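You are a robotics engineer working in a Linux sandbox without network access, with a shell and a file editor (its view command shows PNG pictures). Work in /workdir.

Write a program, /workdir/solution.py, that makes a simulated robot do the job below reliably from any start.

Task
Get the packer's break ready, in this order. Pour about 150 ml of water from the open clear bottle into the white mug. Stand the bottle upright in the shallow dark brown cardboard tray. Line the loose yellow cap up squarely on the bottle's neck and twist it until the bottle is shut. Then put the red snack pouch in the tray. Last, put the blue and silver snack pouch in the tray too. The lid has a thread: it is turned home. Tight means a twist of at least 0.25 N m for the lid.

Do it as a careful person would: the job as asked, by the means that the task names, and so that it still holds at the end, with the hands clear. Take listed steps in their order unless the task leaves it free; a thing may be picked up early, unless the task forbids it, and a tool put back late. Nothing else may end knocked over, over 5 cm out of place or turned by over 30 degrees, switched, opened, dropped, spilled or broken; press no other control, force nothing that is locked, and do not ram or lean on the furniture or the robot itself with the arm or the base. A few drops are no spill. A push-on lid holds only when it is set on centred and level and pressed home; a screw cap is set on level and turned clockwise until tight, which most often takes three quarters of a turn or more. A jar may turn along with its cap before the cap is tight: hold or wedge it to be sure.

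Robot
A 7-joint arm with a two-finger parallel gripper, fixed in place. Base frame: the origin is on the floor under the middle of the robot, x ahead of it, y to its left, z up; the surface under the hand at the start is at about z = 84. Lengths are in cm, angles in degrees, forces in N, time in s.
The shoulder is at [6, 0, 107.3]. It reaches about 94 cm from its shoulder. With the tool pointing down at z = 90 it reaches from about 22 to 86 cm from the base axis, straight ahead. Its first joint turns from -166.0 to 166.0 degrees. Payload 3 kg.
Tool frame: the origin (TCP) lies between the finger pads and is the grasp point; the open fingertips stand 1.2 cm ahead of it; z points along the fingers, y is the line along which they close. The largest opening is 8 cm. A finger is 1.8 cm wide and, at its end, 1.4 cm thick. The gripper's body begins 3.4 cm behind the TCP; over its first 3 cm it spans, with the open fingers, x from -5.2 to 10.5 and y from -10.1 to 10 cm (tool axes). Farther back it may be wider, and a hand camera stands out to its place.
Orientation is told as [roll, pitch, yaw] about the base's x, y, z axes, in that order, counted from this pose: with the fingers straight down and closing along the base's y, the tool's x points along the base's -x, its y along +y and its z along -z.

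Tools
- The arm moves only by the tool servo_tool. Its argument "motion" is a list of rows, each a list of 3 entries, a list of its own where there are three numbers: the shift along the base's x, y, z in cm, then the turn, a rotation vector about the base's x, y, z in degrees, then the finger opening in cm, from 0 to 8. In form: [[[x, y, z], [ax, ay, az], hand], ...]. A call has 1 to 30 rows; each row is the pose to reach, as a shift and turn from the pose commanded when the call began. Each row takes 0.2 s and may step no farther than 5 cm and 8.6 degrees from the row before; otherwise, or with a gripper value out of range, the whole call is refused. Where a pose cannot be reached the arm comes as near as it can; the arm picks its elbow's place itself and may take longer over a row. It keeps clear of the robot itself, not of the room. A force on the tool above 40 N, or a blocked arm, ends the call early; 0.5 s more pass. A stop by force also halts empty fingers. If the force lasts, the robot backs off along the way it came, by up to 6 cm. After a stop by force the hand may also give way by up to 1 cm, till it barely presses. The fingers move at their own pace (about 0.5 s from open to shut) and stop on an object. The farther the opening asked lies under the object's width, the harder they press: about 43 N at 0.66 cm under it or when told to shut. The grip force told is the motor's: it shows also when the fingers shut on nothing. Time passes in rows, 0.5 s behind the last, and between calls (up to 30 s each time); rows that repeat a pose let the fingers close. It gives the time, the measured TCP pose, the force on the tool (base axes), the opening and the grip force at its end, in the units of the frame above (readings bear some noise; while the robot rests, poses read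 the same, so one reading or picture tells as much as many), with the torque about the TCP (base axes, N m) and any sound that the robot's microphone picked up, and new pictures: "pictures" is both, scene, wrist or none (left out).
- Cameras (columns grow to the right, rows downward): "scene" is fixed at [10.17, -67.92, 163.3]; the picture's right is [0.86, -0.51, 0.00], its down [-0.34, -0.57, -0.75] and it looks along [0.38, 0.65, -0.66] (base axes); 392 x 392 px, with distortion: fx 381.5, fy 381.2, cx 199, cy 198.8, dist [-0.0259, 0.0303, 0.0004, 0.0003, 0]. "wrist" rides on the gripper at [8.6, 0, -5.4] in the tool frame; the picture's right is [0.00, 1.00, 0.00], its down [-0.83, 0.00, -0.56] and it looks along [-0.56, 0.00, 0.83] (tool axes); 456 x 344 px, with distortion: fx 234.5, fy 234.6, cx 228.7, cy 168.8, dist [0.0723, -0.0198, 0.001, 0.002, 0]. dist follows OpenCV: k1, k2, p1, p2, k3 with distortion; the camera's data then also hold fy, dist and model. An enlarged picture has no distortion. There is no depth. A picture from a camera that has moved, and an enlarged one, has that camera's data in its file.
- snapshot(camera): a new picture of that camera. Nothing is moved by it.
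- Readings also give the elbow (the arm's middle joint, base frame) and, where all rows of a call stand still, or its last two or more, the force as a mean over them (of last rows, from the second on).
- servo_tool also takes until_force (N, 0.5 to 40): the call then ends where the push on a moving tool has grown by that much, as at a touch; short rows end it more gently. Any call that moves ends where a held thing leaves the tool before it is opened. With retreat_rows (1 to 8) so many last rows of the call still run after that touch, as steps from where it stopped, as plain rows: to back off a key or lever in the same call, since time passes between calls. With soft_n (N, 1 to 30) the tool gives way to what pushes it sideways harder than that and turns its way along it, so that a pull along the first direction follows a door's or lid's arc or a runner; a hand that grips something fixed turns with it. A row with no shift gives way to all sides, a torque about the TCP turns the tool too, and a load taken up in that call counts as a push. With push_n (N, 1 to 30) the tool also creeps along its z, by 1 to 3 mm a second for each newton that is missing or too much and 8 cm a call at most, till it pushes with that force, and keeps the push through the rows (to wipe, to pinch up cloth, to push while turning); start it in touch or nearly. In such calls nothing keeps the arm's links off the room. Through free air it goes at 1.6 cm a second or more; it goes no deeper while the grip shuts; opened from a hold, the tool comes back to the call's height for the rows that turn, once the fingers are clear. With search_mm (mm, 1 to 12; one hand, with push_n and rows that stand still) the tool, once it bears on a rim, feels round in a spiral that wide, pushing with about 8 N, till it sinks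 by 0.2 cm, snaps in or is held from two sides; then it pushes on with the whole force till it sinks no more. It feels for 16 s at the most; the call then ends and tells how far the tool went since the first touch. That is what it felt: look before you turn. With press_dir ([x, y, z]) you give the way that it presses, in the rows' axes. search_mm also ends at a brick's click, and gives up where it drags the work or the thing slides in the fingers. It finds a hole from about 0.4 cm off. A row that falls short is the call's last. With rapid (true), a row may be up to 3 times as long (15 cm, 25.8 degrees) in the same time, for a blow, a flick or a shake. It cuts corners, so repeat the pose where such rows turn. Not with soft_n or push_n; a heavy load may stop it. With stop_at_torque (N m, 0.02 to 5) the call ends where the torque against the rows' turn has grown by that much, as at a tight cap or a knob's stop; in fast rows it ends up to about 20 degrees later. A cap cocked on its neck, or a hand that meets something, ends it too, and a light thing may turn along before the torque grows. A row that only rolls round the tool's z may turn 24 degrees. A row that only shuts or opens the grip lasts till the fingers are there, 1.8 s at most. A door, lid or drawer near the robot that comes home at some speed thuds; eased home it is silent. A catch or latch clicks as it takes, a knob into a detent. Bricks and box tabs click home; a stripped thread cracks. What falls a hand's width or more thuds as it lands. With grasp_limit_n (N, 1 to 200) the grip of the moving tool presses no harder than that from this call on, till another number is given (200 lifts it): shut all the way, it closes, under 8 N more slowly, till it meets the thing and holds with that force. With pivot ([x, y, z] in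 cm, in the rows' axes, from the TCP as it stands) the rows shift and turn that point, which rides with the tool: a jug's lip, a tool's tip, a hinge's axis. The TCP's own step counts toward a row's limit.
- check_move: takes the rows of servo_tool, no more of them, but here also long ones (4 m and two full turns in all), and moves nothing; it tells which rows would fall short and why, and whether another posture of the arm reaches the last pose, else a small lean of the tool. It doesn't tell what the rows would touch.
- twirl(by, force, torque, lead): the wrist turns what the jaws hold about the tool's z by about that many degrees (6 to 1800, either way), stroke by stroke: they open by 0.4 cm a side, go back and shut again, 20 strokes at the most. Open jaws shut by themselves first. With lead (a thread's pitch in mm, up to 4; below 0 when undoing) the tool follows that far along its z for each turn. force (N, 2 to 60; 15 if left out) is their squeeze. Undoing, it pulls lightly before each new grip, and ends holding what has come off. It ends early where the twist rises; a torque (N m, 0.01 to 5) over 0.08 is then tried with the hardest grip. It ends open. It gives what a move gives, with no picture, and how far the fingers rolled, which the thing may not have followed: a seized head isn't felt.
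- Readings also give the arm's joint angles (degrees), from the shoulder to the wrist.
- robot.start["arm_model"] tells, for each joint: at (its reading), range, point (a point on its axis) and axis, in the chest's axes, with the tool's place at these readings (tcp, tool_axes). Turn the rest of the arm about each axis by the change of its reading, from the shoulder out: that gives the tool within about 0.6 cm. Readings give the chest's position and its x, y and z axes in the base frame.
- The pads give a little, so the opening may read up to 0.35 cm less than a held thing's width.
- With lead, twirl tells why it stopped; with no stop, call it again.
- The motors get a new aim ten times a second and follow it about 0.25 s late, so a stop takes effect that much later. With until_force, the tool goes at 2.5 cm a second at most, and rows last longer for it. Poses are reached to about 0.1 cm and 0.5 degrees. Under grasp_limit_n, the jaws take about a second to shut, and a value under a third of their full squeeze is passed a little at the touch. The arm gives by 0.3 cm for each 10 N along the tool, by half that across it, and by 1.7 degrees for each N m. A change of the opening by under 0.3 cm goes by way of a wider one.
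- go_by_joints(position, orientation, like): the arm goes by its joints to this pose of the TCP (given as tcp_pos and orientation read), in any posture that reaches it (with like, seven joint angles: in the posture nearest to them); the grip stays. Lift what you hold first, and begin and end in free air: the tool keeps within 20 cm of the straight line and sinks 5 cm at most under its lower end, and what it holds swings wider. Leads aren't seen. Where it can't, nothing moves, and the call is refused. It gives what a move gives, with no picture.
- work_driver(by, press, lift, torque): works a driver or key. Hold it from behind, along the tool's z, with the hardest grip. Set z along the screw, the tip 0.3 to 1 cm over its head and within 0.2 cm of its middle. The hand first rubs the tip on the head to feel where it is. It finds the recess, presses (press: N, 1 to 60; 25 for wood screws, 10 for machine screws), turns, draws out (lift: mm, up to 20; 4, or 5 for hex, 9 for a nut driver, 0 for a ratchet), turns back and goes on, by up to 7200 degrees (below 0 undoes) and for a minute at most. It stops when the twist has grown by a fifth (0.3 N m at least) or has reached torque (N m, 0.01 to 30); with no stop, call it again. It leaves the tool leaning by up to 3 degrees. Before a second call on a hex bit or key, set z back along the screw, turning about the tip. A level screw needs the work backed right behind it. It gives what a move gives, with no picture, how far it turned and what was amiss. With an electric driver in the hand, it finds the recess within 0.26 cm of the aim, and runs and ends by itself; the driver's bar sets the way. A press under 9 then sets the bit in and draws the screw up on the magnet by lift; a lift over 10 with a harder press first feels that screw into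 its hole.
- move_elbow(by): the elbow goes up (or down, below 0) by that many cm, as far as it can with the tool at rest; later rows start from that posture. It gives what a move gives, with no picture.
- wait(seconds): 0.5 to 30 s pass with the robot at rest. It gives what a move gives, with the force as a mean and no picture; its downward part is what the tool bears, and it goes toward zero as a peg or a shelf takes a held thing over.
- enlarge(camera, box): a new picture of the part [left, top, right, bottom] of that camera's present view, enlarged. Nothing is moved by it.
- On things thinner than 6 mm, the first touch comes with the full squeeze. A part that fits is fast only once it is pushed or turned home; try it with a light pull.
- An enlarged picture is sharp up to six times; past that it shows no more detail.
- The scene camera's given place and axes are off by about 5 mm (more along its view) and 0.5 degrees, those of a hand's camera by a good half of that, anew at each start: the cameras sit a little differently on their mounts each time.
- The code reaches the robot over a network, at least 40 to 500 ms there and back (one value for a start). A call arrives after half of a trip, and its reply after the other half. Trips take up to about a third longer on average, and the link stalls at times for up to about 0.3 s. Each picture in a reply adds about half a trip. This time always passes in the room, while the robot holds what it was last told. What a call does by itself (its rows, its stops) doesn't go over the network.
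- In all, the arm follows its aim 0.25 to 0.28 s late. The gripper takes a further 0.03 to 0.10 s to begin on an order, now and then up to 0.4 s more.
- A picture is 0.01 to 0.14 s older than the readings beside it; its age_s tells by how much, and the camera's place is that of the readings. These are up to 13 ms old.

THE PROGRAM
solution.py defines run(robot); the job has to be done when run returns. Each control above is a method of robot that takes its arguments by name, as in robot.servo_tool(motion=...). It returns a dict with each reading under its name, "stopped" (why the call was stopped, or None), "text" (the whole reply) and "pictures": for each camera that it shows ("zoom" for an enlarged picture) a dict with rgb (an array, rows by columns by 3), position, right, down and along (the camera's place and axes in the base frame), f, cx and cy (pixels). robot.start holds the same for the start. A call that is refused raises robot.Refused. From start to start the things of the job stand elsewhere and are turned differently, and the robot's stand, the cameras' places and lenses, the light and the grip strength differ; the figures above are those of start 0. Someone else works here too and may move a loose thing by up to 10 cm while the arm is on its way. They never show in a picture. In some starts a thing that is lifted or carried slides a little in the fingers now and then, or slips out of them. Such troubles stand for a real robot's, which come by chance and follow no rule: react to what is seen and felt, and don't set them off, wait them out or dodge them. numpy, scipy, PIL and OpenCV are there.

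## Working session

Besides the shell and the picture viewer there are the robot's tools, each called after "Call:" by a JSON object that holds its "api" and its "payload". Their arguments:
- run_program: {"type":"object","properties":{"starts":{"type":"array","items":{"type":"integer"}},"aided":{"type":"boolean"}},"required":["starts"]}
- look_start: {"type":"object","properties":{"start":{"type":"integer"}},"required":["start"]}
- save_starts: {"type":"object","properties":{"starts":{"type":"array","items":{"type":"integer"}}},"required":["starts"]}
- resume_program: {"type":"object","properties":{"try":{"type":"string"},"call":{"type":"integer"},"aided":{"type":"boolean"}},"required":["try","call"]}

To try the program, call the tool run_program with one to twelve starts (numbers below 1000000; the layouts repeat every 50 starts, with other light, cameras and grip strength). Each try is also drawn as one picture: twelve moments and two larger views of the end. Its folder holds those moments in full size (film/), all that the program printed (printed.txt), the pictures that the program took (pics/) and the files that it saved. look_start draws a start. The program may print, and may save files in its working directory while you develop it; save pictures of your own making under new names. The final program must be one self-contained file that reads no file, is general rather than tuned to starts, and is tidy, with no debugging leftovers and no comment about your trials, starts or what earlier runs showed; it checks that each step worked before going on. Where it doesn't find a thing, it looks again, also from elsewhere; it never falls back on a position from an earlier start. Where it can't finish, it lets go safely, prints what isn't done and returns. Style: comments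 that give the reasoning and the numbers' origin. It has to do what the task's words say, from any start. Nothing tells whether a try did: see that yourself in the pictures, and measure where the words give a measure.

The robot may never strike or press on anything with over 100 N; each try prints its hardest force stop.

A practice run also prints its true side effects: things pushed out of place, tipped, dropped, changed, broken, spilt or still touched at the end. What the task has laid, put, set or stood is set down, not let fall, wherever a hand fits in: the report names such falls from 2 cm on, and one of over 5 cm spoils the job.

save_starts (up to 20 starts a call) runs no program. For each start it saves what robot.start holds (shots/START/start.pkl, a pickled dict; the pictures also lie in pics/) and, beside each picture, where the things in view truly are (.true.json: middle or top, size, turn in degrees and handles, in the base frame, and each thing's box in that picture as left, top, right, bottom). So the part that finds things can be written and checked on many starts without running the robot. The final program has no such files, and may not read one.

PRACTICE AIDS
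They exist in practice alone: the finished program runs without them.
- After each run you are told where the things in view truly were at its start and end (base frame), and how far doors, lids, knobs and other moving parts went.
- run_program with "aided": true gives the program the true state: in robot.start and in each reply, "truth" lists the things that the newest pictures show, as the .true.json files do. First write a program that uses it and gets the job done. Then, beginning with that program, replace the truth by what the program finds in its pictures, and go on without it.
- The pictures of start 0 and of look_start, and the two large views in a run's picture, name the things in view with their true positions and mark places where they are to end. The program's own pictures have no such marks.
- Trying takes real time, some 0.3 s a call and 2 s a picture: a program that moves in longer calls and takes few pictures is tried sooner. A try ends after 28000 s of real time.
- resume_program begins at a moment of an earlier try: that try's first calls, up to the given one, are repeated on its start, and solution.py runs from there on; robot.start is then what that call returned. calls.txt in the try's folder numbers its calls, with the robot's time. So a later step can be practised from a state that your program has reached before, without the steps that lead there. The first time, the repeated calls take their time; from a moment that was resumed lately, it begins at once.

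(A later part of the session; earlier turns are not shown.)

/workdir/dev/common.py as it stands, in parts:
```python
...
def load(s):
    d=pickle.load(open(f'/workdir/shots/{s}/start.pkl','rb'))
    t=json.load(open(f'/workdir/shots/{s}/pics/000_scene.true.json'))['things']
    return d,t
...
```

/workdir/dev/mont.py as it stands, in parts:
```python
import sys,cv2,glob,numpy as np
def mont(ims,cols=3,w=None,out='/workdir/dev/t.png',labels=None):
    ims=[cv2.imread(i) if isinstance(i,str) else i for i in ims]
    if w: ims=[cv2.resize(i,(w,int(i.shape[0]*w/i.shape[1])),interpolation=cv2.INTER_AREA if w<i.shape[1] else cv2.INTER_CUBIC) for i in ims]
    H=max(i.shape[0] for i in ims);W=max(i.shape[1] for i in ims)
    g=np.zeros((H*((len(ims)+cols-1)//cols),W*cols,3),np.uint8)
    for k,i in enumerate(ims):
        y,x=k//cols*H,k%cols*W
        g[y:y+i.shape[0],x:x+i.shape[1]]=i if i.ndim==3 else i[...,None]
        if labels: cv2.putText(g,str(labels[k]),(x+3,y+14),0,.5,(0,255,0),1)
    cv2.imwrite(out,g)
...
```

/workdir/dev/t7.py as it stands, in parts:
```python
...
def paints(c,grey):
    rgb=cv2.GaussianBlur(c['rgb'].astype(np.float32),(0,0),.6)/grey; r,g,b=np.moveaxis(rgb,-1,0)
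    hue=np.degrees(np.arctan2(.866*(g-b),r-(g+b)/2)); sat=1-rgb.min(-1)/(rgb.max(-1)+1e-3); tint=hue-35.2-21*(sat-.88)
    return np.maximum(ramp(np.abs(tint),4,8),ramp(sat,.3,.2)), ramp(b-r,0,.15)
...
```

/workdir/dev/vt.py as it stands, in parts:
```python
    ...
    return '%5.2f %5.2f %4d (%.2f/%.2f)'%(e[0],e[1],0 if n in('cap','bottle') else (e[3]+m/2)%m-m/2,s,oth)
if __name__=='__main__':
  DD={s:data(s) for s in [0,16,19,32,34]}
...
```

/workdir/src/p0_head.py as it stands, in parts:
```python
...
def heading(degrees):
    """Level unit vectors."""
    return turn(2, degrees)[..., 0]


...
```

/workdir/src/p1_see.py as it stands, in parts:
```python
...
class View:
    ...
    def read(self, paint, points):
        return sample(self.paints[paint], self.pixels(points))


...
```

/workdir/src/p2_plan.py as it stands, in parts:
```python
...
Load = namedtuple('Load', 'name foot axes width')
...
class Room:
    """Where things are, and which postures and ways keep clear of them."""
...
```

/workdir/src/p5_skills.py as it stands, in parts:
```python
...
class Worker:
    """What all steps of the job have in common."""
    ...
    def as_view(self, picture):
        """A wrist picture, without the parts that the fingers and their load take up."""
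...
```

```bash
cd /workdir && cat src/p3_ways.py src/p4_arm.py
```

```text
# ------------------------------------------------------------------ holds and ways
# A way is a list of hand poses (tcp, axes). Each *_options function lists the ways in which
# a step can be done, as (dislike, way, details); the room picks among them.

AZIMUTHS = np.arange(-180, 180, 15)
NO_WAY = 100.0          # the cost of a later step for which no way is known yet
GRIP_HEIGHT = 12.0      # on the bottle: under its shoulder, yet the level hand clears the tray's wall
CAP_LEAN = 34           # the camera then looks straight down, and the arm reaches a far tray
# Ways in to a grip, as steps (ahead, up) from it, along which the thing stays in the camera's view.
BOTTLE_WAY_IN = [(-7, 17), (-7, 11), (-5.5, 6), (-2, 1.5), (0, 0)]
CAP_WAY_IN = [(0, 18), (0, 12), (0, 7), (0, 2), (0, 0)]
POUCH_WAY_IN = [(-8, 18), (-6, 12), (-2.5, 7), (-0.5, 3), (0, 0)]


def hold(name, point, azimuth, lean, roll=180, width=0.0):
    """The load that results from gripping a thing at this point and from this side of it."""
    axes = tool_axes(azimuth, lean, roll)
    return Load(name, -np.asarray(point, float) @ axes, axes.T, width)


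# The TCP stops just short of the bottle's axis, which keeps the palm off it. Over the cap it
# is as high as lets the leaning fingertips clear the bench.
BOTTLE_HOLDS = [(dislike, hold('bottle', [-short, 0, GRIP_HEIGHT], 0, lean, width=2 * BOTTLE_RADIUS))
                for dislike, short, lean in ((0, 0.2, 90), (2, 0.45, 75))]
CAP_HOLD = hold('cap', [-0.2, 0, 1.67], 0, CAP_LEAN, width=2 * CAP_RADIUS)


def hand_at(load, place):
    """The hand's pose at which its load has this place, or each of many places."""
    axes = axes_of(place) @ load.axes.T
    return place[..., :3] - axes @ load.foot, axes


def way_to(load, place, steps):
    tcp, axes = hand_at(load, place)
    ahead = axes[:, 2] * [1, 1, 0]          # shrinks to nothing as the fingers point down
    return [(tcp + forward * ahead + up * UP, axes) for forward, up in steps]


def way_down(load, place):
    return way_to(load, place, [(0, up) for up in (18, 12, 7.5, 4, 0)])


def way_in(load, place, yaw):
    """The way to a grip. A round thing may be taken from any side, which `yaw` picks."""
    if load.name in POUCH_SLICES:
        return way_to(load, place, POUCH_WAY_IN)
    return way_to(load, place_at(place, yaw), BOTTLE_WAY_IN if load.name == 'bottle' else CAP_WAY_IN)


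def grip_options(holds, place):
    return [(dislike, way_in(load, place, yaw), (load, yaw))
            for dislike, load in holds for yaw in ([0] if load.name in POUCH_SLICES else AZIMUTHS)]


def view_options(point, distance, load):
    """Pairs of poses from which the wrist camera sees a point, past the load if there is one."""
    if load:
        turned = [(0, hand_at(load, place_at(point, yaw))[1]) for yaw in AZIMUTHS]
        # A bottle or pouch fills the middle of the picture, out to a slope of 0.5 of 0.92.
        sights = [([0.64 * side, down, 1], [0.78 * side, down, 1]) for side in (1, -1) for down in (-0.4, 0)]
    else:
        turned = [(abs(lean - CAP_LEAN) / 10, tool_axes(yaw, lean)) for yaw in AZIMUTHS for lean in (20, 34, 48, 62)]
        sights = [([0, 0.15, 1], [0.2, -0.2, 1])]
    options = []
    for dislike, axes in turned:
        for pair in sights:
            rays = np.array(pair) @ CAMERA_AXES @ axes.T
            steepness = -(rays[:, 2] / length(rays)).max()
            if steepness > 0.42:
                way = [(point - distance * ray - axes @ CAMERA_AT, axes) for ray in rays]
                options.append((dislike + 2 * (1 - steepness), way, None))
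    return options


def pouring_pose(load, mug, yaw, tip):
    """The hand's pose with the bottle tipped sideways and its lip over the mug.

    The lip stays 1.5 cm short of the middle, as the stream drifts onward a little. It comes
    down only as the hand, which swings down beside the mug, leaves room: to 4 cm over the rim.
    """
    side = 1 if tip > 0 else -1
    height = np.interp(abs(tip), (0, 20, 40, 60, 72, 80, 92), (37, 36, 31, 23, 16, 14, 13.3))
    lip = mug[:3] + 1.5 * side * heading(yaw + 90) + height * UP
    foot = lip - turn(2, yaw) @ turn(0, tip) @ [0, -1.1 * side, BOTTLE_HEIGHT]
    return hand_at(load, place_at(foot, yaw, tip))


def pour_options(load, mug):
    tips = np.array([0.1, 20, 40, 50, 60, 66, 72, 80, 92])
    return [(0, [pouring_pose(load, mug, yaw, tip) for tip in side * tips], (yaw, side))
            for yaw in AZIMUTHS for side in (1, -1)]


def in_tray(tray, x, y, yaw=0.0):
    """The place on the tray's floor at [x, y] of its own axes."""
    return place_at(placed(np.array([[x, y, TRAY_CARD]]), tray)[0], yaw)


def corner_place(tray, corner, gap, yaw=0.0):
    """The bottle's place in a corner (signs of x and y), this far from both walls."""
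    return in_tray(tray, *(np.array(corner) * (TRAY_HALF - TRAY_CARD - BOTTLE_RADIUS - gap)), yaw)


def stand_options(load, tray, dislikes):
    return [(dislike, way_down(load, corner_place(tray, corner, 1.5, yaw)), (corner, yaw))
            for corner, dislike in dislikes.items() for yaw in AZIMUTHS]


def on_neck(bottle, yaw):
    """The cap's place when its rim is level with the bottle's mouth."""
    return place_at(bottle[:3] + BOTTLE_HEIGHT * UP, yaw)


def screw_options(load, bottle):
    """To beside the neck, where the camera sees both cap and ring, onto it, and one stroke round."""
    return [((100 - stroke) / 20,
             way_to(load, on_neck(bottle, yaw), [(-10, 7), (-10, 1.5), (0, 1.5)])
             + [hand_at(load, on_neck(bottle, yaw - part)) for part in np.linspace(0, stroke, 6)], (yaw, stroke))
            for yaw in AZIMUTHS for stroke in (100, 70, 45)]


def pouch_holds(name):
    """(dislike, load) for the ways of holding a pouch.

    Toward its top a pouch is a wedge that would squirt out of the fingers. They find parallel
    faces on its two side seams, at any height, and on its front and back at the waist.
    """
    slices = POUCH_SLICES[name]
    top = slices[-1, 0]
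    skin = pouch_skin(name, np.linspace(0, top, 15))
    sweep = np.concatenate([skin - drop * UP for drop in np.arange(0, 8, 0.5)])

    def first_that_fits(grips, *side):
        """The palm, 3.4 cm behind the TCP, must pass the pouch by 4.5 mm as the hand comes down."""
        for height, short in grips:
            x, y, wide, thick = (np.interp(height, slices[:, 0], column) for column in slices.T[1:])
            width = 2 * length(heading(side[0] + 90) * [wide, thick, 0])
            load = hold(name, [x, y, height] - short * heading(side[0]), *side, width=width)
            held = load.foot + sweep @ load.axes.T
            if (held[:, 2] > np.where(abs(held[:, 0]) < 2.5, -2.95, -3.6 - 0.5 * held[:, 0].clip(0, 2.5)))[abs(held[:, 0] - 3) < 9].all():
                return load
        return None

    by_seams = [(top - depth, short) for depth in (2.9, 2.6, 2.3) for short in (0, 0.3)]
    by_waist = [(POUCH_WAIST[name], short) for short in (0.3, 0.5, 0.7)]
    holds = [(lean / 100 + (roll == 0) + abs(skew) / 10, first_that_fits(by_seams, side + skew, lean, roll))
             for side in (90, -90) for skew in (0, 10, -10)
             for lean, roll in ((0, 180), (20, 180), (38, 180), (55, 180), (72, 180), (20, 0), (40, 0))]
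    holds += [(2 + abs(skew) / 15, first_that_fits(by_waist, side + skew, lean))
              for side in (0, 180) for skew in (0, 15, -15, 30, -30) for lean in (76, 88)]
    return [(dislike, load) for dislike, load in holds if load]


class Stowage:
    """Which hold and which spot in the tray suit the pouches that are still to go in."""

    # A pouch's middle keeps 3.4 cm from the walls, or 3 with its flat side to an end wall.
    SPOTS = [(x, y) for x in (-6, -4, -2, 0, 2, 4, 6) for y in (-2.9, 2.9)] + [(-6.6, 0), (-1, 0), (1, 0), (6.6, 0)]

    def __init__(self, room, names, held=None):
        tray = room.places['tray']
        self.slots = np.array([[in_tray(tray, *spot, tray[3] + yaw) for yaw in AZIMUTHS] for spot in self.SPOTS])
        self.tables = []                    # for each pouch its holds, with the arm's cost at each slot
        for name in names:
            grips = self.handiest_grips(room, name) if name in room.places else [(0, held)]
            room = room.supposing(**{name: None})
            self.tables.append([(load, cost + self.arm_costs(room, load)) for cost, load in grips])

    @staticmethod
    def handiest_grips(room, name):
        grips = {}
        for plan in room.plans(grip_options(pouch_holds(name), room.places[name]), ignore=[name]):
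            grips.setdefault(id(plan.way), (plan.cost, plan.details[0]))
        return list(grips.values())[:20]

    def arm_costs(self, room, load):
        joints, choice = postures(*hand_at(load, self.slots.reshape(-1, 4)))
        costs = np.full(self.slots.shape[:2], np.inf)
        np.minimum.at(costs.ravel(), choice, room.arm_strain(joints))
        return costs

    def choices(self, room, number=0):
        """(cost, load, slot) for a pouch, the best first, counting in the pouch that follows it."""
        table, found = self.tables[number], []
        if not table:
            return found
        costs = np.array([cost for _, cost in table])
        for (load, _), cost in zip(table, costs):
            within = np.isfinite(cost)
            cost[within] += room.hand_strain(*hand_at(load, self.slots[within]), load)
        for spot, slots in enumerate(self.slots):
            for yaw in np.argsort(costs[:, spot].min(0))[:3]:
                cost, load = costs[:, spot, yaw].min(), table[costs[:, spot, yaw].argmin()][0]
                if np.isfinite(cost) and number + 1 < len(self.tables):
                    following = self.choices(room.supposing(**{load.name: slots[yaw]}), number + 1)
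                    cost += following[0][0] if following else NO_WAY
                found.append((cost, load, slots[yaw]))
        return sorted((choice for choice in found if np.isfinite(choice[0])), key=itemgetter(0))
# ------------------------------------------------------------------ the controls

class Arm:
    """The robot's controls in terms of poses.

    Rows are counted from the measured pose while the robot adds them to the commanded one.
    So each move takes up the error of the last, and a press lasts until it is taken back.
    """

    def __init__(self, robot):
        self.robot = robot
        self.opening = 8.0
        self.note(robot.start)

    def note(self, reply):
        """Keep a reply's readings. True unless the call was stopped."""
        self.tcp, self.joints = np.array(reply['tcp_pos']), np.array(reply['joint angles'])
        self.axes = Rotation.from_euler('xyz', reply['orientation'], degrees=True).as_matrix() @ FINGERS_DOWN
        self.force = np.array(reply.get('mean force', reply['contact_force']))
        self.width, self.squeeze, self.stopped = reply['gripper_width'], reply['grasp_force'], reply['stopped']
        return not self.stopped

    def move(self, way, step=4.0, swing=7.0, rest=0, **options):
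        """Go through a way by at most `step` cm and `swing` degrees a row. False if stopped."""
        poses, tcp, axes = [], self.tcp, self.axes
        for next_tcp, next_axes in way:
            shift, turning = next_tcp - tcp, turn_between(axes, next_axes)
            count = int(max(length(shift) / step, length(turning) / swing)) + 1
            poses += [(tcp + share * shift, turn_by(share * turning) @ axes)
                      for share in np.arange(1, count + 1) / count]
            tcp, axes = next_tcp, next_axes
        poses += poses[-1:] * rest
        for first in range(0, len(poses), 30):
            rows = [[(tcp - self.tcp).tolist(), turn_between(self.axes, axes).tolist(), self.opening]
                    for tcp, axes in poses[first:first + 30]]
            if not self.note(self.robot.servo_tool(motion=rows, **options)):
                return False
        return True

    def shift(self, by, **options):
        return self.move([(self.tcp + by, self.axes)], **options)

    def grip(self, opening, **options):
        self.opening = float(np.clip(opening, 0, 8))
        return self.shift(0, **options)

    def take_posture(self, joints):
        _, _, tcp, frames = arm_frames(joints)
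        with warnings.catch_warnings():     # a level hand has many equal sets of angles; any will do
            warnings.simplefilter('ignore')
            angles = Rotation.from_matrix(frames[6] @ FINGERS_DOWN).as_euler('xyz', degrees=True)
        return self.note(self.robot.go_by_joints(position=tcp.tolist(), orientation=angles.tolist(),
                                                 like=joints.tolist()))

    def weigh(self, seconds):
        self.note(self.robot.wait(seconds=seconds))
        return -self.force[2]
```

```bash
cd /workdir && cat src/p5_skills.py src/p6_job.py
```

```text
# ------------------------------------------------------------------ looking, going, taking

TOUCH = 3.0             # a push that stands well clear of the force sensor's noise of 0.5 N
# Bottle and cap get the full squeeze. A pouch weighs 0.6 N and is crushed or shot out by much more.
SQUEEZE = {'bottle': 200, 'cap': 200, 'red': 12, 'blue': 12}


class Worker:
    """What all steps of the job have in common."""

    def __init__(self, robot):
        self.robot, self.arm, self.room = robot, Arm(robot), Room()
        self.load = None
        self.grey = self.seat = None        # the wrist camera's colour cast and its place on the hand
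        self.sightings = {}                 # for each thing the last views that agree on its place

    def as_view(self, picture):
        """A wrist picture, without the parts that the fingers and their load take up."""
        view = View(picture, self.grey, self.seat)
        axes = np.array([picture['right'], picture['down'], picture['along']]).T @ CAMERA_AXES
        bodies = finger_corners(self.arm.width)
        if self.load:
            bodies += [self.load.foot + outline_of(self.load.name) @ self.load.axes.T]
        for body in bodies:
            view.hide(picture['position'] + (body - CAMERA_AT) @ axes.T)
        return view

    def snapshot(self):
        return self.robot.snapshot(camera='wrist')['pictures']['wrist']

    def sweep(self, radius, lean):
        """Views from along an arc high over the bench.

        The scene camera points into the midst of the work. The arc zigzags so that edges of
        any direction cross some baseline, and it ends short of the mast beside the robot.
        """
        scene = self.robot.start['pictures']['scene']
        aim = scene['position'] + scene['along'] * (BENCH - scene['position'][2]) / scene['along'][2] - SHOULDER
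        middle = np.clip(np.degrees(np.arctan2(aim[1], aim[0])), -18, 18)
        arc = [(SHOULDER + (radius + 6 * (k % 2)) * heading(middle + aside) + 33 * UP,
                turn_by(0.3 * aside * heading(middle + aside)) @ tool_axes(middle + aside, lean))
               for k, aside in enumerate(range(-70, 71, 10))]
        self.travel([(np.maximum(self.arm.tcp, [-np.inf, -np.inf, 135]), self.arm.axes)])
        joints, _ = postures(*(part[None] for part in arc[0]))
        self.check(self.arm.take_posture(joints[np.argmin(abs(joints[:, 2]) + abs(joints[:, 4]))]))
        pictures = []
        for pose in arc:
            self.travel([pose], rest=2)
            pictures.append(self.snapshot())
        if self.seat is None:
            self.grey, self.seat = grey_of(pictures), camera_seat(pictures)
        return [self.as_view(picture) for picture in pictures]

    def survey(self, names):
        """Find these things anywhere on the bench, and map what else stands there."""
        missing = list(names)
        for radius, lean in ((47, 40), (57, 52), (40, 25)):
            views = self.sweep(radius, lean)
            for name in list(missing):
                place = locate(views, name, np.array([SHOULDER[0] + 25, 0, BENCH]), 100)
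                if place is not None:
                    self.room.places[name] = place
                    self.sightings[name] = sorted(views, key=lambda view: length(view.position - place[:3]))[1:3]
                    missing.remove(name)
            if not self.room.mapped:
                self.room.map_clutter(views)
            if not missing:
                return
        raise Trouble('nowhere to be seen: ' + ', '.join(missing))

    def inspect(self, name):
        """Go and look at a thing from two sides, and from farther off if it has gone. True if it has moved."""
        old = self.room.places[name]
        for distance, reach in ((30 if name == 'tray' else 24, 13), (36, 20), (48, 35)):
            options = view_options(old[:3] + LOOKS[name].height * UP, distance, self.load)
            plan = self.go(self.room.plans(options, load=self.load))
            if plan:
                views = [self.as_view(self.snapshot())]
                self.travel(plan.way[1:], rest=2)
                views.append(self.as_view(self.snapshot()))
                place = locate(views, name, old[:3], reach)
                if place is not None:
                    self.room.places[name], self.sightings[name] = place, views
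                    return length(place[:3] - old[:3]) > 1
        if self.load:
            raise Trouble(f'the {name} is no longer to be seen')
        self.survey([name])
        return True

    def still_there(self, name):
        """Sharpen a thing's place by a picture from where the hand is. False if it is not there."""
        view, old = self.as_view(self.snapshot()), self.room.places[name]
        place = locate([view], name, old[:3], 5)
        if place is None or length(place[:3] - old[:3]) > 2:
            return False
        if name in POUCH_SLICES:            # one view leaves its yaw in doubt
            self.sightings[name] = self.sightings[name][-3:] + [view]
            place = locate(self.sightings[name], name, old[:3], 5)
        self.room.places[name] = old if place is None else place
        return place is not None

    def seems_moved(self, name):
        """Whether the scene camera, which is good to about a cm, shows a thing off its place."""
        scene, old = self.robot.start['pictures']['scene'], self.room.places[name]
        grey, size = grey_of([scene]), scene['rgb'].shape[0]
        left, top = np.clip(View(scene, grey).pixels(old[:3] + 5 * UP) - 70, 0, size - 140).astype(int).tolist()
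        zoom = self.robot.enlarge(camera='scene', box=[left, top, left + 140, top + 140])['pictures']['zoom']
        place = locate([View(zoom, grey)], name, old[:3], 13)
        return place is not None and length(place[:3] - old[:3]) > 1.5

    def check(self, arrived):
        """Raise Trouble if the last move was stopped or has lost the load."""
        reason, load = self.arm.stopped, self.load
        if load and not arrived:
            self.arm.grip(0)
        if load and self.arm.width < 0.6 * load.width:
            self.load = None
            self.room.places[load.name] = place_at([*self.arm.tcp[:2], BENCH])
            raise Trouble(f'the {load.name} is not in the fingers')
        if not arrived:
            raise Trouble(reason)

    def travel(self, way, **options):
        self.check(self.arm.move(way, **options))

    def go(self, plans):
        """Go to the start of the best plan that there is a clear route to. Returns it, or None."""
        for plan in sorted(plans, key=lambda plan: plan.cost + abs(plan.joints - self.arm.joints).max() / 150)[:25]:
            route = self.room.route(self.arm.joints, plan.joints, self.load, self.arm.width)
            if route is None:
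                continue
            try:
                for joints in route:
                    self.check(self.arm.take_posture(joints))
            except self.robot.Refused:
                continue
            self.travel(plan.way[:1], rest=1)
            return plan
        return None

    def go_over(self, name, options_at):
        """Bring the load to the start of a way that ends at a thing which someone may shift meanwhile."""
        doubted = False
        for _ in range(5):
            moved = self.inspect(name)
            plan = self.go(self.room.plans(options_at(self.room.places[name]), load=self.load))
            if not plan:
                raise Trouble(f'no clear way to the {name}')
            if (doubted and not moved) or not self.seems_moved(name):
                return plan
            doubted = True
        raise Trouble(f'the {name} keeps moving')

    def in_hand(self, load, reach):
        """Where the camera sees the bottle or cap that is between the fingers, or None."""
        held, self.load = self.load, None
        view = self.as_view(self.snapshot())
        self.load = held
        match = band_match if load.name == 'bottle' else cap_match
        return locate_in_hand(view, match, place_at(self.arm.tcp + self.arm.axes @ load.foot), reach)

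    def check_hold(self):
        """Take in how far the bottle or cap has slid in the fingers."""
        place = self.in_hand(self.load, 2.5 if self.load.name == 'bottle' else 0.8)
        if place is not None:
            self.load = self.load._replace(foot=(place[:3] - self.arm.tcp) @ self.arm.axes)

    def close_in(self, load, yaw):
        """Follow the way in to a grip, looking on the way. Backs out if the thing is not there."""
        name = load.name
        for stop in range(4):
            way = way_in(load, self.room.places[name], yaw)
            self.travel([way[stop]], step=2.5, rest=2)
            if stop != 1 and not self.still_there(name):
                self.travel(way[stop::-1])
                return False
        return True

    def take(self, name, holds_at):
        """Pick a thing up, unless it is in the hand already."""
        if self.load:
            return
        for _ in range(5):
            plan = self.go(self.room.plans(grip_options(holds_at(), self.room.places[name]), ignore=[name]))
            if plan and self.close_in(*plan.details):
                break
            if not self.inspect(name) and not plan:
                raise Trouble(f'no clear way to the {name}')
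        else:
            raise Trouble(f'the {name} is never where it was seen')
        load, yaw = plan.details
        tcp, axes = way_in(load, self.room.places[name], yaw)[-1]
        if name == 'cap':                   # it is so low that the fingers must feel for the bench
            self.arm.move([(tcp - 0.7 * UP, axes)], step=0.15, until_force=TOUCH)
            if abs(self.arm.tcp[2] + 0.15 - tcp[2]) > 0.4:
                raise Trouble('the fingers did not meet the bench beside the cap')
            tcp[2] = self.arm.tcp[2] + 0.15
        self.travel([(tcp, axes)], until_force=TOUCH)
        self.load = load._replace(foot=(self.room.places.pop(name)[:3] - self.arm.tcp) @ self.arm.axes)
        self.check(self.arm.grip(0, grasp_limit_n=SQUEEZE[name]))
        self.check(self.arm.shift(12 * UP, step=2, rest=2))

    def set_down(self, depth, step=0.3):
        """Lower the load until it bears on something, or by `depth`. Returns its foot's height."""
        self.arm.shift(-depth * UP, step=step, until_force=TOUCH)
        self.check(True)
        return (self.arm.tcp + self.arm.axes @ self.load.foot)[2]

    def release(self, yaw=0.0):
        load, self.load = self.load, None
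        self.room.places[load.name] = place_at(self.arm.tcp + self.arm.axes @ load.foot, yaw)
        self.arm.grip(8)
        return load
# ------------------------------------------------------------------ the job

WATER = 150.0           # ml, from the task
ML_PER_NEWTON = 1000 / 9.81
# Tipped by 78.5 degrees, the bottle keeps 4.1 N of itself and water; each further degree lets 21 ml go.
BRIM_TIP, BRIM_WEIGHT, ML_PER_DEGREE = 78.5, 4.1, 21.0
TIGHT = 0.38            # N m: the task's 0.25, and five times the torque sensor's noise on top
STIFFNESS = 25.0        # N per cm by which the arm gives, pressing down


class Job(Worker):
    """The steps of the task. Each may be run again after a Trouble, and then goes on from where things are."""

    def __init__(self, robot):
        super().__init__(robot)
        self.full_weight = None
        self.corner = None

    def find_things(self):
        self.survey([name for name in LOOKS if name not in self.room.places])

    def pour_water(self):
        """Pour by weight, in shrinking helpings, since what is too much cannot be taken back."""
        self.take('bottle', lambda: BOTTLE_HOLDS)
        yaw, side = self.go_over('mug', lambda mug: pour_options(self.load, mug)).details
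        self.check_hold()
        tip = 0.1

        def tip_to(goal, swing):
            nonlocal tip
            angles, tip = np.linspace(tip, goal, int(abs(goal - tip) / swing) + 2), goal
            self.travel([pouring_pose(self.load, self.room.places['mug'], yaw, side * angle) for angle in angles])

        tip_to(55, 4)
        weight = self.arm.weigh(25)
        self.full_weight = self.full_weight or weight
        brim = BRIM_TIP + (BRIM_WEIGHT - weight) * ML_PER_NEWTON / ML_PER_DEGREE
        tip_to(np.clip(brim, 58, 90), 2)
        for share in (0.55, 0.9, 1, 1, 1, 1, 1, 1):
            missing = WATER - (self.full_weight - weight) * ML_PER_NEWTON
            if missing < 7:                 # as fine as the weighing
                break
            tip_to(min(tip + share * missing / ML_PER_DEGREE, 100), 0.3)
            self.arm.weigh(6)               # the stream dies down
            weight = self.arm.weigh(8 if share < 0.9 else 20)
        tip_to(0.1, 4)
        if missing >= 7:
            raise Trouble(f'{missing:.0f} ml of the water are still missing')

    def corner_costs(self):
        """For each corner of the tray, how hard a bottle in it makes the rest of the job."""
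        room = self.room.supposing(cap=None)
        stowage, costs = Stowage(room, ['red', 'blue']), {}
        for corner in ((1, 1), (1, -1), (-1, 1), (-1, -1)):
            then = room.supposing(bottle=corner_place(room.places['tray'], corner, 0))
            screwing = then.plans(screw_options(CAP_HOLD, then.places['bottle']), ignore=['bottle'])
            costs[corner] = 3 * NO_WAY
            if screwing:
                choices = stowage.choices(then)
                costs[corner] = screwing[0].cost + (choices[0][0] if choices else 2 * NO_WAY) / 3
        return costs

    def stand_bottle(self):
        """Stand the bottle in a corner of the tray, whose walls will keep it from turning with the cap."""
        self.take('bottle', lambda: BOTTLE_HOLDS)
        plan = self.go_over('tray', lambda tray: stand_options(self.load, tray, self.corner_costs()))
        (corner, yaw), tray = plan.details, self.room.places['tray']
        self.travel(plan.way[1:3], rest=2)
        self.check_hold()
        self.travel(way_down(self.load, corner_place(tray, corner, 1.5, yaw))[2:3])
        if abs(self.set_down(10, step=0.5) - BENCH - TRAY_CARD) > 2.2:
            raise Trouble('the bottle did not come down on the floor of the tray')
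        self.check(self.arm.shift(0.4 * UP))
        # The slide goes 3 mm past the walls, which is more than the tray's place can be off.
        slide = corner_place(tray, corner, -0.3)[:3] - corner_place(tray, corner, 1.5)[:3]
        self.corner = slide / length(slide)
        self.check(self.arm.shift(slide, step=0.3))
        self.set_down(1.2, step=0.1)
        load = self.release()
        self.room.places['bottle'][2] = BENCH + TRAY_CARD
        self.travel(way_in(load, self.room.places['bottle'], yaw)[-2::-1], step=2)
        self.inspect('bottle')
        self.inspect('tray')
        if not self.lies_in_tray('bottle'):
            raise Trouble('the bottle stands beside the tray')

    def lies_in_tray(self, name):
        tray = self.room.places['tray']
        middle = placed(np.array([[0, 0, 5]]), self.room.places[name])[0]
        return (abs((middle - tray[:3]) @ axes_of(tray))[:2] < TRAY_HALF).all()

    def seat_cap(self):
        """Put the cap on the neck. Returns the yaw at which a stroke begins, and its length."""
        self.take('cap', lambda: [(0, CAP_HOLD)])
        for _ in range(3):
            plan = self.go(self.room.plans(screw_options(self.load, self.room.places['bottle']), ignore=['bottle']))
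            if not plan:
                raise Trouble("no clear way to the bottle's neck")
            if self.still_there('bottle'):
                break
            self.inspect('bottle')
        self.travel(plan.way[1:2], step=2, rest=2)
        self.check_hold()
        if not self.still_there('bottle'):
            raise Trouble("the bottle's neck is not to be seen")
        tcp, axes = hand_at(self.load, on_neck(self.room.places['bottle'], plan.details[0]))
        # Centred, the cap sinks by 6.5 mm before it meets the thread; else it stays on the rim.
        for offset in [0, *circle(0.17, count=4), *circle(0.33, count=6)]:
            for _ in range(2):              # the second move takes up what the first has missed
                self.travel([(tcp + offset + 0.5 * UP, axes)], step=1.5)
            if self.set_down(1.7, step=0.1) < BENCH + TRAY_CARD + BOTTLE_HEIGHT - 0.33:
                return plan.details
            self.check(self.arm.shift(0.6 * UP))
        raise Trouble('the cap does not go over the neck')

    def screw_cap(self):
        """Turn the cap home, stroke by stroke.

        Once it is seated the bottle would turn along. So the later strokes press it onto the
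        tray's floor and lean it into the corner, and friction holds it.
        """
        yaw, stroke = self.seat_cap()
        arm = self.arm
        cap = place_at(arm.tcp + arm.axes @ self.load.foot, yaw)
        level = BENCH + TRAY_CARD + BOTTLE_HEIGHT - 0.65
        for turned in range(0, 900, stroke):
            firm = turned >= 240
            press = min(1.1 * arm.squeeze, 30) if firm else 8
            for _ in range(2):
                self.check(arm.shift((arm.force[2] - press) / STIFFNESS * UP, step=0.2, rest=2))
            # The rolling bottle tries to climb out of the corner, so the lean is turned against that.
            lean = firm * min(0.6 + (turned - 240) / 500, 1.2) * turn(2, -25) @ self.corner
            self.check(arm.shift(lean, step=0.15))
            axis = cap[:3] + lean
            way = [(axis + turn(2, -angle) @ (arm.tcp - axis) - angle / 800 * UP, turn(2, -angle) @ arm.axes)
                   for angle in np.linspace(0, stroke, 30 if firm else 15)]
            stalled = not arm.move(way, stop_at_torque=TIGHT) and 'torque' in arm.stopped
            arm.shift(arm.force / STIFFNESS - lean / 2)
            self.load = None
            arm.grip(5)
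            if stalled and turned + stroke > 150:
                break
            cap[2] = level - min((turned + stroke) / 900, 0.2)
            self.travel([hand_at(CAP_HOLD, cap)], rest=2)
            seen = self.in_hand(CAP_HOLD, 1.0)
            if seen is None:
                self.room.places['cap'] = place_at([*cap[:2], BENCH])
                raise Trouble('the cap has come off the neck')
            cap[:2] = self.room.places['bottle'][:2] = seen[:2]
            self.travel([hand_at(CAP_HOLD, cap)])
            self.load = CAP_HOLD
            self.check(arm.grip(0))
        else:
            raise Trouble('the cap does not get tight')
        self.check(arm.shift(8 * UP, step=2))
        arm.grip(8)

    def stow(self, *names):
        """Stand the first of these pouches in the tray, leaving room for the other."""
        name, choices = names[0], []

        def best_holds():
            choices[:] = Stowage(self.room, names).choices(self.room)
            return [(cost, load) for cost, load, _ in choices[:6]]

        if not self.load:
            self.inspect('tray')
            self.inspect(name)
        self.take(name, best_holds)
        choices[:] = Stowage(self.room, names, self.load).choices(self.room)
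        plan = self.go(self.room.plans([(cost, way_down(self.load, slot), slot) for cost, _, slot in choices],
                                       load=self.load))
        if not plan:
            raise Trouble('no clear way to a free spot in the tray')
        self.travel(plan.way[1:3], step=2.5)
        if self.set_down(10, step=0.4) > BENCH + 3.5:
            raise Trouble('the pouch did not come down on the floor of the tray')
        self.release(plan.details[3])
        self.travel(plan.way[-2::-1], step=2, rest=2)
        self.room.places[name] = plan.details
        self.inspect(name)
        if not self.lies_in_tray(name):
            raise Trouble('the pouch is beside the tray')

    def back_off(self):
        """After a Trouble: up and away, with empty fingers open."""
        if not self.load:
            self.arm.grip(8)
        self.arm.shift(max(BENCH + 30 - self.arm.tcp[2], 0) * UP, step=2)

    def attempt(self, step):
        for _ in range(4):
            try:
                step()
                return True
            except (Trouble, self.robot.Refused) as trouble:
                print('Trouble:', trouble)
                self.back_off()
        return False


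def run(robot):
    job = Job(robot)
    steps = [('finding the things', job.find_things),
             ('pouring the water', job.pour_water),
             ('standing the bottle in the tray', job.stand_bottle),
             ('shutting the bottle', job.screw_cap),
             ('putting the red pouch in the tray', lambda: job.stow('red', 'blue')),
             ('putting the blue pouch in the tray', lambda: job.stow('blue'))]
    for number, (_, step) in enumerate(steps):
        if not job.attempt(step):
            print('Not done:', ', '.join(label for label, _ in steps[number:]))
            return
    print('The break is ready.')
```

```bash
cd /workdir && cat dev/aid.py dev/hook.py dev/build.py; cat runs/016_start0/log.txt; cat runs/016_start30/log.txt
```

```text
import pickle,time
np.set_printoptions(precision=2,suppress=True,linewidth=200)
_log=open('log.txt','w')
def log(*a): _log.write(' '.join('%.2f'%x if isinstance(x,float) else str(x) for x in a)+'\n'); _log.flush()
NM={'water bottle':'bottle','mug':'mug','card tray':'tray','lid':'cap'}
TR={}
def truth(rep):
    for x in rep.get('truth') or []:
        n=('red' if max(x['size'])>13 else 'blue') if x['name']=='snack pouch' else NM.get(x['name'])
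        if n: TR[n]=x
def tplace(n):
    v=TR[n]; p=np.array([*v['centre'][:2],84,v['yaw'],0])
    if n=='mug': p[:3]-=1.9*heading(p[3])
    return p
_note=Arm.note
def note(s,r): truth(r); s.reply=r; return _note(s,r)
Arm.note=note
import traceback
_print=print
def print(*a): log('PRINT',*a); _print(*a)
SHOTS=[]; JOB=[]; DEPTH=[0]
def _fmt(x):
    if isinstance(x,Plan): return 'Plan(%.1f %s q%s)'%(x.cost,_fmt(x.details),x.joints.round().astype(int))
    if isinstance(x,Load): return '%s:%d/%d'%(x.name,round(np.degrees(np.arctan2(-x.axes[1,0],x.axes[1,1]))),round(np.degrees(np.arccos(np.clip(-x.axes[2,2],-1,1)))))
    if isinstance(x,tuple): return '('+','.join(map(_fmt,x))+')'
    if isinstance(x,dict): return '{'+','.join('%s:%s'%(k,_fmt(v)) for k,v in x.items())+'}'
    if isinstance(x,list): return '[%d]'%len(x)
    if isinstance(x,float): return '%.2f'%x
    if callable(x): return 'f'
    return str(x)
def terr(n,p):
    if p is None or n not in TR: return ''
    e=p-tplace(n); m=180 if n=='tray' else 360
    return 'ERR %.2f %.2f %d'%(e[0],e[1],0 if n in('cap','bottle') else (e[3]+m/2)%m-m/2)+(' tilt%d'%TR[n]['tilt'] if TR[n]['tilt'] else '')
def tstr(n): return '%s%s y%d t%d'%(n,TR[n]['centre'],TR[n]['yaw'],TR[n]['tilt']) if n in TR else ''
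def wrap(cls,name):
    f=getattr(cls,name)
    def g(s,*a,**k):
        t=time.process_time(); DEPTH[0]+=1
        if isinstance(s,Worker) and not JOB: JOB.append(s)
        try: r=f(s,*a,**k)
        finally: DEPTH[0]-=1
        j=JOB[0]; x=''
        if name in('inspect','still_there'): x=str(j.room.places[a[0]])+' '+terr(a[0],j.room.places[a[0]])
        if name=='survey': x='seat %s\n'%j.seat+'\n'.join('     %s %s %s'%(n,p,terr(n,p)) for n,p in j.room.places.items())
        if name=='in_hand': x=terr(a[0].name,r)+' '+tstr(a[0].name)
        if name in('take','check_hold','set_down') and j.load: x='w%.2f sq%.0f foot%s %s'%(j.arm.width,j.arm.squeeze,j.load.foot,tstr(j.load.name))
        log('%5.0f%s%s%s -> %s %s'%(j.arm.reply['clock'],' '*(1+DEPTH[0]),name,_fmt(a),_fmt(r),x),'cpu%.0f'%(time.process_time()-t) if time.process_time()-t>3 else '')
        return r
    setattr(cls,name,g)
for n in 'survey inspect still_there seems_moved go in_hand check_hold take set_down'.split(): wrap(Worker,n)
for n in 'corner_costs pour_water stand_bottle seat_cap screw_cap stow'.split(): wrap(Job,n)
wrap(Arm,'weigh')
_fit=fit; BEST=[0]
def fit(*a,**k): r=_fit(*a,**k); BEST[0]=max(BEST[0],r[1]); return r
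_locate=locate
def locate(views,name,*a,**k):
    BEST[0]=0; r=_locate(views,name,*a,**k); _log.write('<%s %.2f #%d>'%(name[:3],BEST[0],len(SHOTS)-1)); return r
_asv=Worker.as_view
def as_view(s,p,*a,**k):
    SHOTS.append(dict(pic=p,width=s.arm.width,load=s.load and tuple(s.load),T={n:dict(v) for n,v in TR.items()},places={n:p.copy() for n,p in s.room.places.items()})); return _asv(s,p,*a,**k)
Worker.as_view=as_view
def snapshot(s): r=s.robot.snapshot(camera='wrist'); truth(r); return r['pictures']['wrist']
Worker.snapshot=snapshot
_move=Arm.move
def move(s,way,*a,**k):
    f0=s.force; r=_move(s,way,*a,**k)
    if 'stop_at_torque' in k: log('   TURN',s.tcp,'F',f0,s.force,'T',s.reply['torque'],'w',s.width,tstr('bottle'),tstr('cap'),'rel %d'%((TR['bottle']['yaw']-TR['cap']['yaw'])%360) if 'cap' in TR else '',(s.stopped or '')[:70])
    elif not r and 'as much as was asked' not in s.stopped: log('   STOP',s.reply['clock'],s.tcp,s.stopped)
    elif r and length(s.tcp-way[-1][0])>.8: log('   SHORT',s.reply['clock'],s.tcp,way[-1][0],s.joints)
    return r
Arm.move=move
_note2=Arm.note
def note2(s,r):
    for k in r:
        if 'sound' in k or 'heard' in k: log('   SOUND',r['clock'],k,r[k])
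    return _note2(s,r)
Arm.note=note2
_run=run
def run(robot):
    try: _run(robot)
    except Exception: log(traceback.format_exc()); raise
    finally:
        j=JOB[0]; pickle.dump(dict(shots=SHOTS,grey=j.grey,seat=j.seat,H=(j.room.clutter<0).sum(2),places=j.room.places),open('shots.pkl','wb'))
import sys,glob
parts=sorted(glob.glob('/workdir/src/p*.py'))
src='\n\n'.join(open(f).read().rstrip('\n')+'\n' for f in parts)
for f in sys.argv[1:]: src+='\n\n'+open('/workdir/dev/'+f).read()
open('/workdir/solution.py','w').write(src)
compile(src,'solution.py','exec'); print(len(src.splitlines()),'lines')
<bot 0.53 #14><mug 0.76 #14><tra 0.81 #14><cap 0.95 #14><red 0.79 #14><blu 1.21 #14>   39 survey([6]) -> None seat [ 0.06 -0.26 -0.32 -0.3 ]
     bottle [ 37.24 -13.12  84.     0.     0.  ] ERR -0.06 -0.02 0
     mug [ 42.58 -33.51  84.   253.76   0.  ] ERR -0.04 -0.24 0
     tray [ 88.26   2.    84.   116.89   0.  ] ERR -0.04 0.00 0
     cap [46.89 10.03 84.    0.    0.  ] ERR -0.11 0.03 0
     red [ 69.84  12.51  84.   116.54   0.  ] ERR -0.16 0.01 -7
     blue [ 40.59 -21.59  84.   204.72   0.  ] ERR -0.01 -0.09 0 cpu24
   69   go([50]) -> Plan(0.4 (bottle:180/90,-105) q[ 54 -11 -28 142 -62 122 -37])  
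<bot 1.24 #15>   70   still_there(bottle) -> True [ 37.23 -13.34  84.     0.     0.  ] ERR -0.07 -0.24 0 
<bot 0.79 #16>   74   still_there(bottle) -> True [ 37.14 -13.52  84.     0.     0.  ] ERR -0.16 -0.42 0 
<bot 0.43 #17>   76   still_there(bottle) -> True [ 37.21 -13.64  84.     0.     0.  ] ERR -0.09 -0.54 0 
   82  take(bottle,f) -> None w5.81 sq43 foot[-11.92   0.01   0.28] bottle[37.4, -13.0, 106.7] y180 t0 
   86   go([97]) -> Plan(1.2 None q[ 52  34 -54 126 -72  69 -36])  
<mug 0.59 #19>   87  inspect(mug) -> False [ 42.39 -33.81  84.   156.78   0.  ] ERR -0.23 -0.54 -97 
   92  go([49]) -> Plan(1.2 (-75,1) q[  -2  -19  -23  152 -124   68  -40])  
<mug 0.79 #19>   92  seems_moved(mug) -> False  
   92   in_hand(bottle:180/90,2.50) -> [ 44.77 -32.71  99.89   0.     0.  ] ERR -0.03 -0.01 0 bottle[44.8, -32.7, 110.3] y-150 t0 
   92  check_hold() -> None w5.81 sq43 foot[-11.72   0.1   -0.18] bottle[44.8, -32.7, 110.3] y-150 t0 
  123  weigh(25) -> 4.18  
  137  weigh(6) -> 3.55  
  145  weigh(8) -> 3.26  
  155  weigh(6) -> 3.05  
  176  weigh(20) -> 2.85  
  184  weigh(6) -> 2.78  
  205  weigh(20) -> 2.77  
  210 pour_water() -> None  
  210  take(bottle,f) -> None w5.80 sq43 foot[-11.72   0.1   -0.18] bottle[45.0, -33.0, 110.2] y-150 t0 
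  214   go([25]) -> Plan(1.5 None q[  16   16    5  139 -113   81  -24])  
<tra 0.27 #22>  220   go([30]) -> Plan(1.3 None q[ 70  21 -34 131 -78  85 -34])  
<tra 0.32 #24>  226   go([15]) -> Plan(1.5 None q[119   5 -67 140 -69 100 -37])  
<tra 0.42 #26>  228  inspect(tray) -> False [ 88.84   1.49  84.   117.11   0.  ] ERR 0.54 -0.51 0 
Traceback (most recent call last):
  File "solution.py", line 1459, in run
    try: _run(robot)
         ~~~~^^^^^^^
  File "solution.py", line 1371, in run
    if not job.attempt(step):
           ~~~~~~~~~~~^^^^^^
  File "solution.py", line 1354, in attempt
    step()
    ~~~~^^
  File "solution.py", line 1419, in g
    try: r=f(s,*a,**k)
           ~^^^^^^^^^^
  File "solution.py", line 1226, in stand_bottle
    plan = self.go_over('tray', lambda tray: stand_options(self.load, tray, self.corner_costs()))
  File "solution.py", line 1091, in go_over
    plan = self.go(self.room.plans(options_at(self.room.places[name]), load=self.load))
                                   ~~~~~~~~~~^^^^^^^^^^^^^^^^^^^^^^^^
  File "solution.py", line 1226, in <lambda>
    plan = self.go_over('tray', lambda tray: stand_options(self.load, tray, self.corner_costs()))
                                                                            ~~~~~~~~~~~~~~~~~^^
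  File "solution.py", line 1419, in g
    try: r=f(s,*a,**k)
           ~^^^^^^^^^^
  File "solution.py", line 1213, in corner_costs
    stowage, costs = Stowage(room, ['red', 'blue']), {}
                     ~~~~~~~^^^^^^^^^^^^^^^^^^^^^^^
  File "solution.py", line 853, in __init__
    self.tables.append([(load, cost + self.arm_costs(room, load)) for cost, load in grips])
                                      ~~~~~~~~~~~~~~^^^^^^^^^^^^
  File "solution.py", line 863, in arm_costs
    joints, choice = postures(*hand_at(load, self.slots.reshape(-1, 4)))
                               ~~~~~~~^^^^^^^^^^^^^^^^^^^^^^^^^^^^^^^^^
  File "solution.py", line 715, in hand_at
    axes = axes_of(place) @ load.axes.T
           ~~~~~~~^^^^^^^
  File "solution.py", line 85, in axes_of
    return turn(2, place[..., 3]) @ turn(0, place[..., 4])
                                            ~~~~~^^^^^^^^
IndexError: index 4 is out of bounds for axis 1 with size 4

<bot 0.47 #14><mug 0.79 #14><tra 0.79 #14><cap 0.89 #14><red 0.78 #14><blu 1.49 #14>   38 survey([6]) -> None seat [ 0.1   0.08 -0.18  0.13]
     bottle [ 6.87 41.83 84.    0.    0.  ] ERR -0.13 -0.07 0
     mug [30.02 26.19 84.   -2.4   0.  ] ERR -0.09 -0.05 1
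     tray [43.22 50.25 84.   58.55  0.  ] ERR -0.28 -0.15 0
     cap [15.3 43.7 84.   0.   0. ] ERR -0.20 -0.10 0
     red [ 30.15  58.37  84.   293.97   0.  ] ERR -0.05 -0.23 -3
     blue [50.08  7.81 84.   77.94  0.  ] ERR -0.12 0.01 -1 cpu22
   68   go([51]) -> Plan(0.3 (bottle:180/90,-180) q[ 61   6 -10 124  63 119  42])  
<bot 1.12 #15>   69   still_there(bottle) -> True [ 6.84 41.85 84.    0.    0.  ] ERR -0.16 -0.05 0 
<bot 0.60 #16>   73   still_there(bottle) -> True [ 6.52 41.89 84.    0.    0.  ] ERR -0.48 -0.01 0 
<bot 0.46 #17>   75   still_there(bottle) -> True [ 6.07 41.87 84.    0.    0.  ] ERR -0.93 -0.03 0 
PRINT Trouble: stopped in row 1: the force on the tool changed by as much as was asked; the commanded pose now lies on the row's line, as far along as the tool got
   83   go([57]) -> Plan(0.2 (bottle:180/90,-180) q[ 62   5 -10 125  64 119  42])  
<bot 1.15 #18>   84   still_there(bottle) -> True [ 6.86 41.82 84.    0.    0.  ] ERR -0.14 -0.08 0 
<bot 0.65 #19>   88   still_there(bottle) -> True [ 6.52 41.92 84.    0.    0.  ] ERR -0.48 0.02 0 
<bot 0.50 #20>   90   still_there(bottle) -> True [ 6.06 41.86 84.    0.    0.  ] ERR -0.94 -0.04 0 
PRINT Trouble: stopped in row 1: the force on the tool changed by as much as was asked; the commanded pose now lies on the row's line, as far along as the tool got
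   98   go([57]) -> Plan(0.2 (bottle:180/90,-180) q[ 62   5 -10 125  64 119  42])  
<bot 1.09 #21>   99   still_there(bottle) -> True [ 6.86 41.87 84.    0.    0.  ] ERR -0.14 -0.03 0 
<bot 0.67 #22>  103   still_there(bottle) -> True [ 6.52 41.81 84.    0.    0.  ] ERR -0.48 -0.09 0 
<bot 0.48 #23>  105   still_there(bottle) -> True [ 6.3 41.9 84.   0.   0. ] ERR -0.70 -0.00 0 
  111  take(bottle,f) -> None w6.00 sq39 foot[-12.03   0.03   0.22] bottle[6.7, 41.9, 106.6] y28 t1 
  116   go([39]) -> Plan(1.4 None q[ 26  13 -42 143  33 118   8])  
<mug 0.71 #25>  118  inspect(mug) -> False [30.06 26.33 84.    7.96  0.  ] ERR -0.04 0.10 11 
  124  go([60]) -> Plan(0.6 (-75,-1) q[ 66   6   9 124 -42 132 -30])  
<mug 0.77 #25>  124  seems_moved(mug) -> False  
  124   in_hand(bottle:180/90,2.50) -> [27.62 25.63 99.91  0.    0.  ] ERR 0.22 -0.47 0 tilt1 bottle[27.4, 26.1, 110.4] y133 t1 
  124  check_hold() -> None w6.00 sq39 foot[-11.85  -0.13   0.26] bottle[27.4, 26.1, 110.4] y133 t1 
  154  weigh(25) -> 4.08  
  168  weigh(6) -> 3.44  
  177  weigh(8) -> 3.17  
  186  weigh(6) -> 2.95  
  207  weigh(20) -> 2.80  
  215  weigh(6) -> 2.66  
  236  weigh(20) -> 2.59  
  241 pour_water() -> None  
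  241  take(bottle,f) -> None w6.02 sq38 foot[-11.85  -0.13   0.26] bottle[27.3, 26.1, 110.2] y133 t1 
  246   go([6]) -> Plan(1.4 None q[ 38  33  64 139 -79 125 -16])  
<tra 0.58 #28>  248  inspect(tray) -> False [43.76 50.54 84.   59.17  0.  ] ERR 0.26 0.14 0 
Traceback (most recent call last):
  File "solution.py", line 1459, in run
    try: _run(robot)
         ~~~~^^^^^^^
  File "solution.py", line 1371, in run
    if not job.attempt(step):
           ~~~~~~~~~~~^^^^^^
  File "solution.py", line 1354, in attempt
    step()
    ~~~~^^
  File "solution.py", line 1419, in g
    try: r=f(s,*a,**k)
           ~^^^^^^^^^^
  File "solution.py", line 1226, in stand_bottle
    plan = self.go_over('tray', lambda tray: stand_options(self.load, tray, self.corner_costs()))
  File "solution.py", line 1091, in go_over
    plan = self.go(self.room.plans(options_at(self.room.places[name]), load=self.load))
                                   ~~~~~~~~~~^^^^^^^^^^^^^^^^^^^^^^^^
  File "solution.py", line 1226, in <lambda>
    plan = self.go_over('tray', lambda tray: stand_options(self.load, tray, self.corner_costs()))
                                                                            ~~~~~~~~~~~~~~~~~^^
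  File "solution.py", line 1419, in g
    try: r=f(s,*a,**k)
           ~^^^^^^^^^^
  File "solution.py", line 1213, in corner_costs
    stowage, costs = Stowage(room, ['red', 'blue']), {}
                     ~~~~~~~^^^^^^^^^^^^^^^^^^^^^^^
  File "solution.py", line 853, in __init__
    self.tables.append([(load, cost + self.arm_costs(room, load)) for cost, load in grips])
                                      ~~~~~~~~~~~~~~^^^^^^^^^^^^
  File "solution.py", line 863, in arm_costs
    joints, choice = postures(*hand_at(load, self.slots.reshape(-1, 4)))
                               ~~~~~~~^^^^^^^^^^^^^^^^^^^^^^^^^^^^^^^^^
  File "solution.py", line 715, in hand_at
    axes = axes_of(place) @ load.axes.T
           ~~~~~~~^^^^^^^
  File "solution.py", line 85, in axes_of
    return turn(2, place[..., 3]) @ turn(0, place[..., 4])
                                            ~~~~~^^^^^^^^
IndexError: index 4 is out of bounds for axis 1 with size 4
```

```bash
cd /workdir && cat > dev/sh.py <<'EOF'
# show shots: python3 dev/sh.py run cols name i j k ...
import sys,pickle,glob,numpy as np,cv2
exec(''.join(open(f).read() for f in sorted(glob.glob('/workdir/src/p*.py'))))
np.set_printoptions(precision=2,suppress=True,linewidth=200)
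def loadrun(run): return pickle.load(open(glob.glob('/workdir/runs/%s/shots.pkl'%run)[0],'rb'))
class FA: pass
def mkview(D,i,noload=False):
    s=D['shots'][i]; w=Worker.__new__(Worker); w.arm=FA(); w.arm.width=s['width']; w.grey=D['grey']; w.seat=D['seat']; w.load=None if noload or not s['load'] else Load(*s['load'])
    w.room=Room(); w.room.places=s['places']
    return w.as_view(s['pic'])
def tpl(T,n):
    v=T[n]; p=np.array([*v['centre'][:2],84,v['yaw'],0])
    if n=='mug': p[:3]-=1.9*heading(p[3])
    return p
def grid(ims,cols):
    while len(ims)%cols: ims.append(ims[0]*0)
    return np.vstack([np.hstack(ims[k:k+cols]) for k in range(0,len(ims),cols)])
if __name__=='__main__':
    D=loadrun(sys.argv[1]); cols=int(sys.argv[2]); paint=sys.argv[3]; ims=[]
    for i in map(int,sys.argv[4:]):
        im=D['shots'][i]['pic']['rgb'].copy(); cv2.putText(im,str(i),(5,20),0,.7,(255,0,255),2); ims.append(im)
        if paint!='-':
            p=mkview(D,i).paints[paint]; q=np.repeat((np.nan_to_num(p)*255).clip(0,255).astype(np.uint8)[...,None],3,2); q[np.isnan(p)]=(0,0,120); ims.append(q)
    cv2.imwrite('/workdir/dev/t.png',grid(ims,cols)[...,::-1])
EOF
python3 dev/sh.py 016_start0 4 card 18 19 21 22 24 26
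```

```text
(no output)
```

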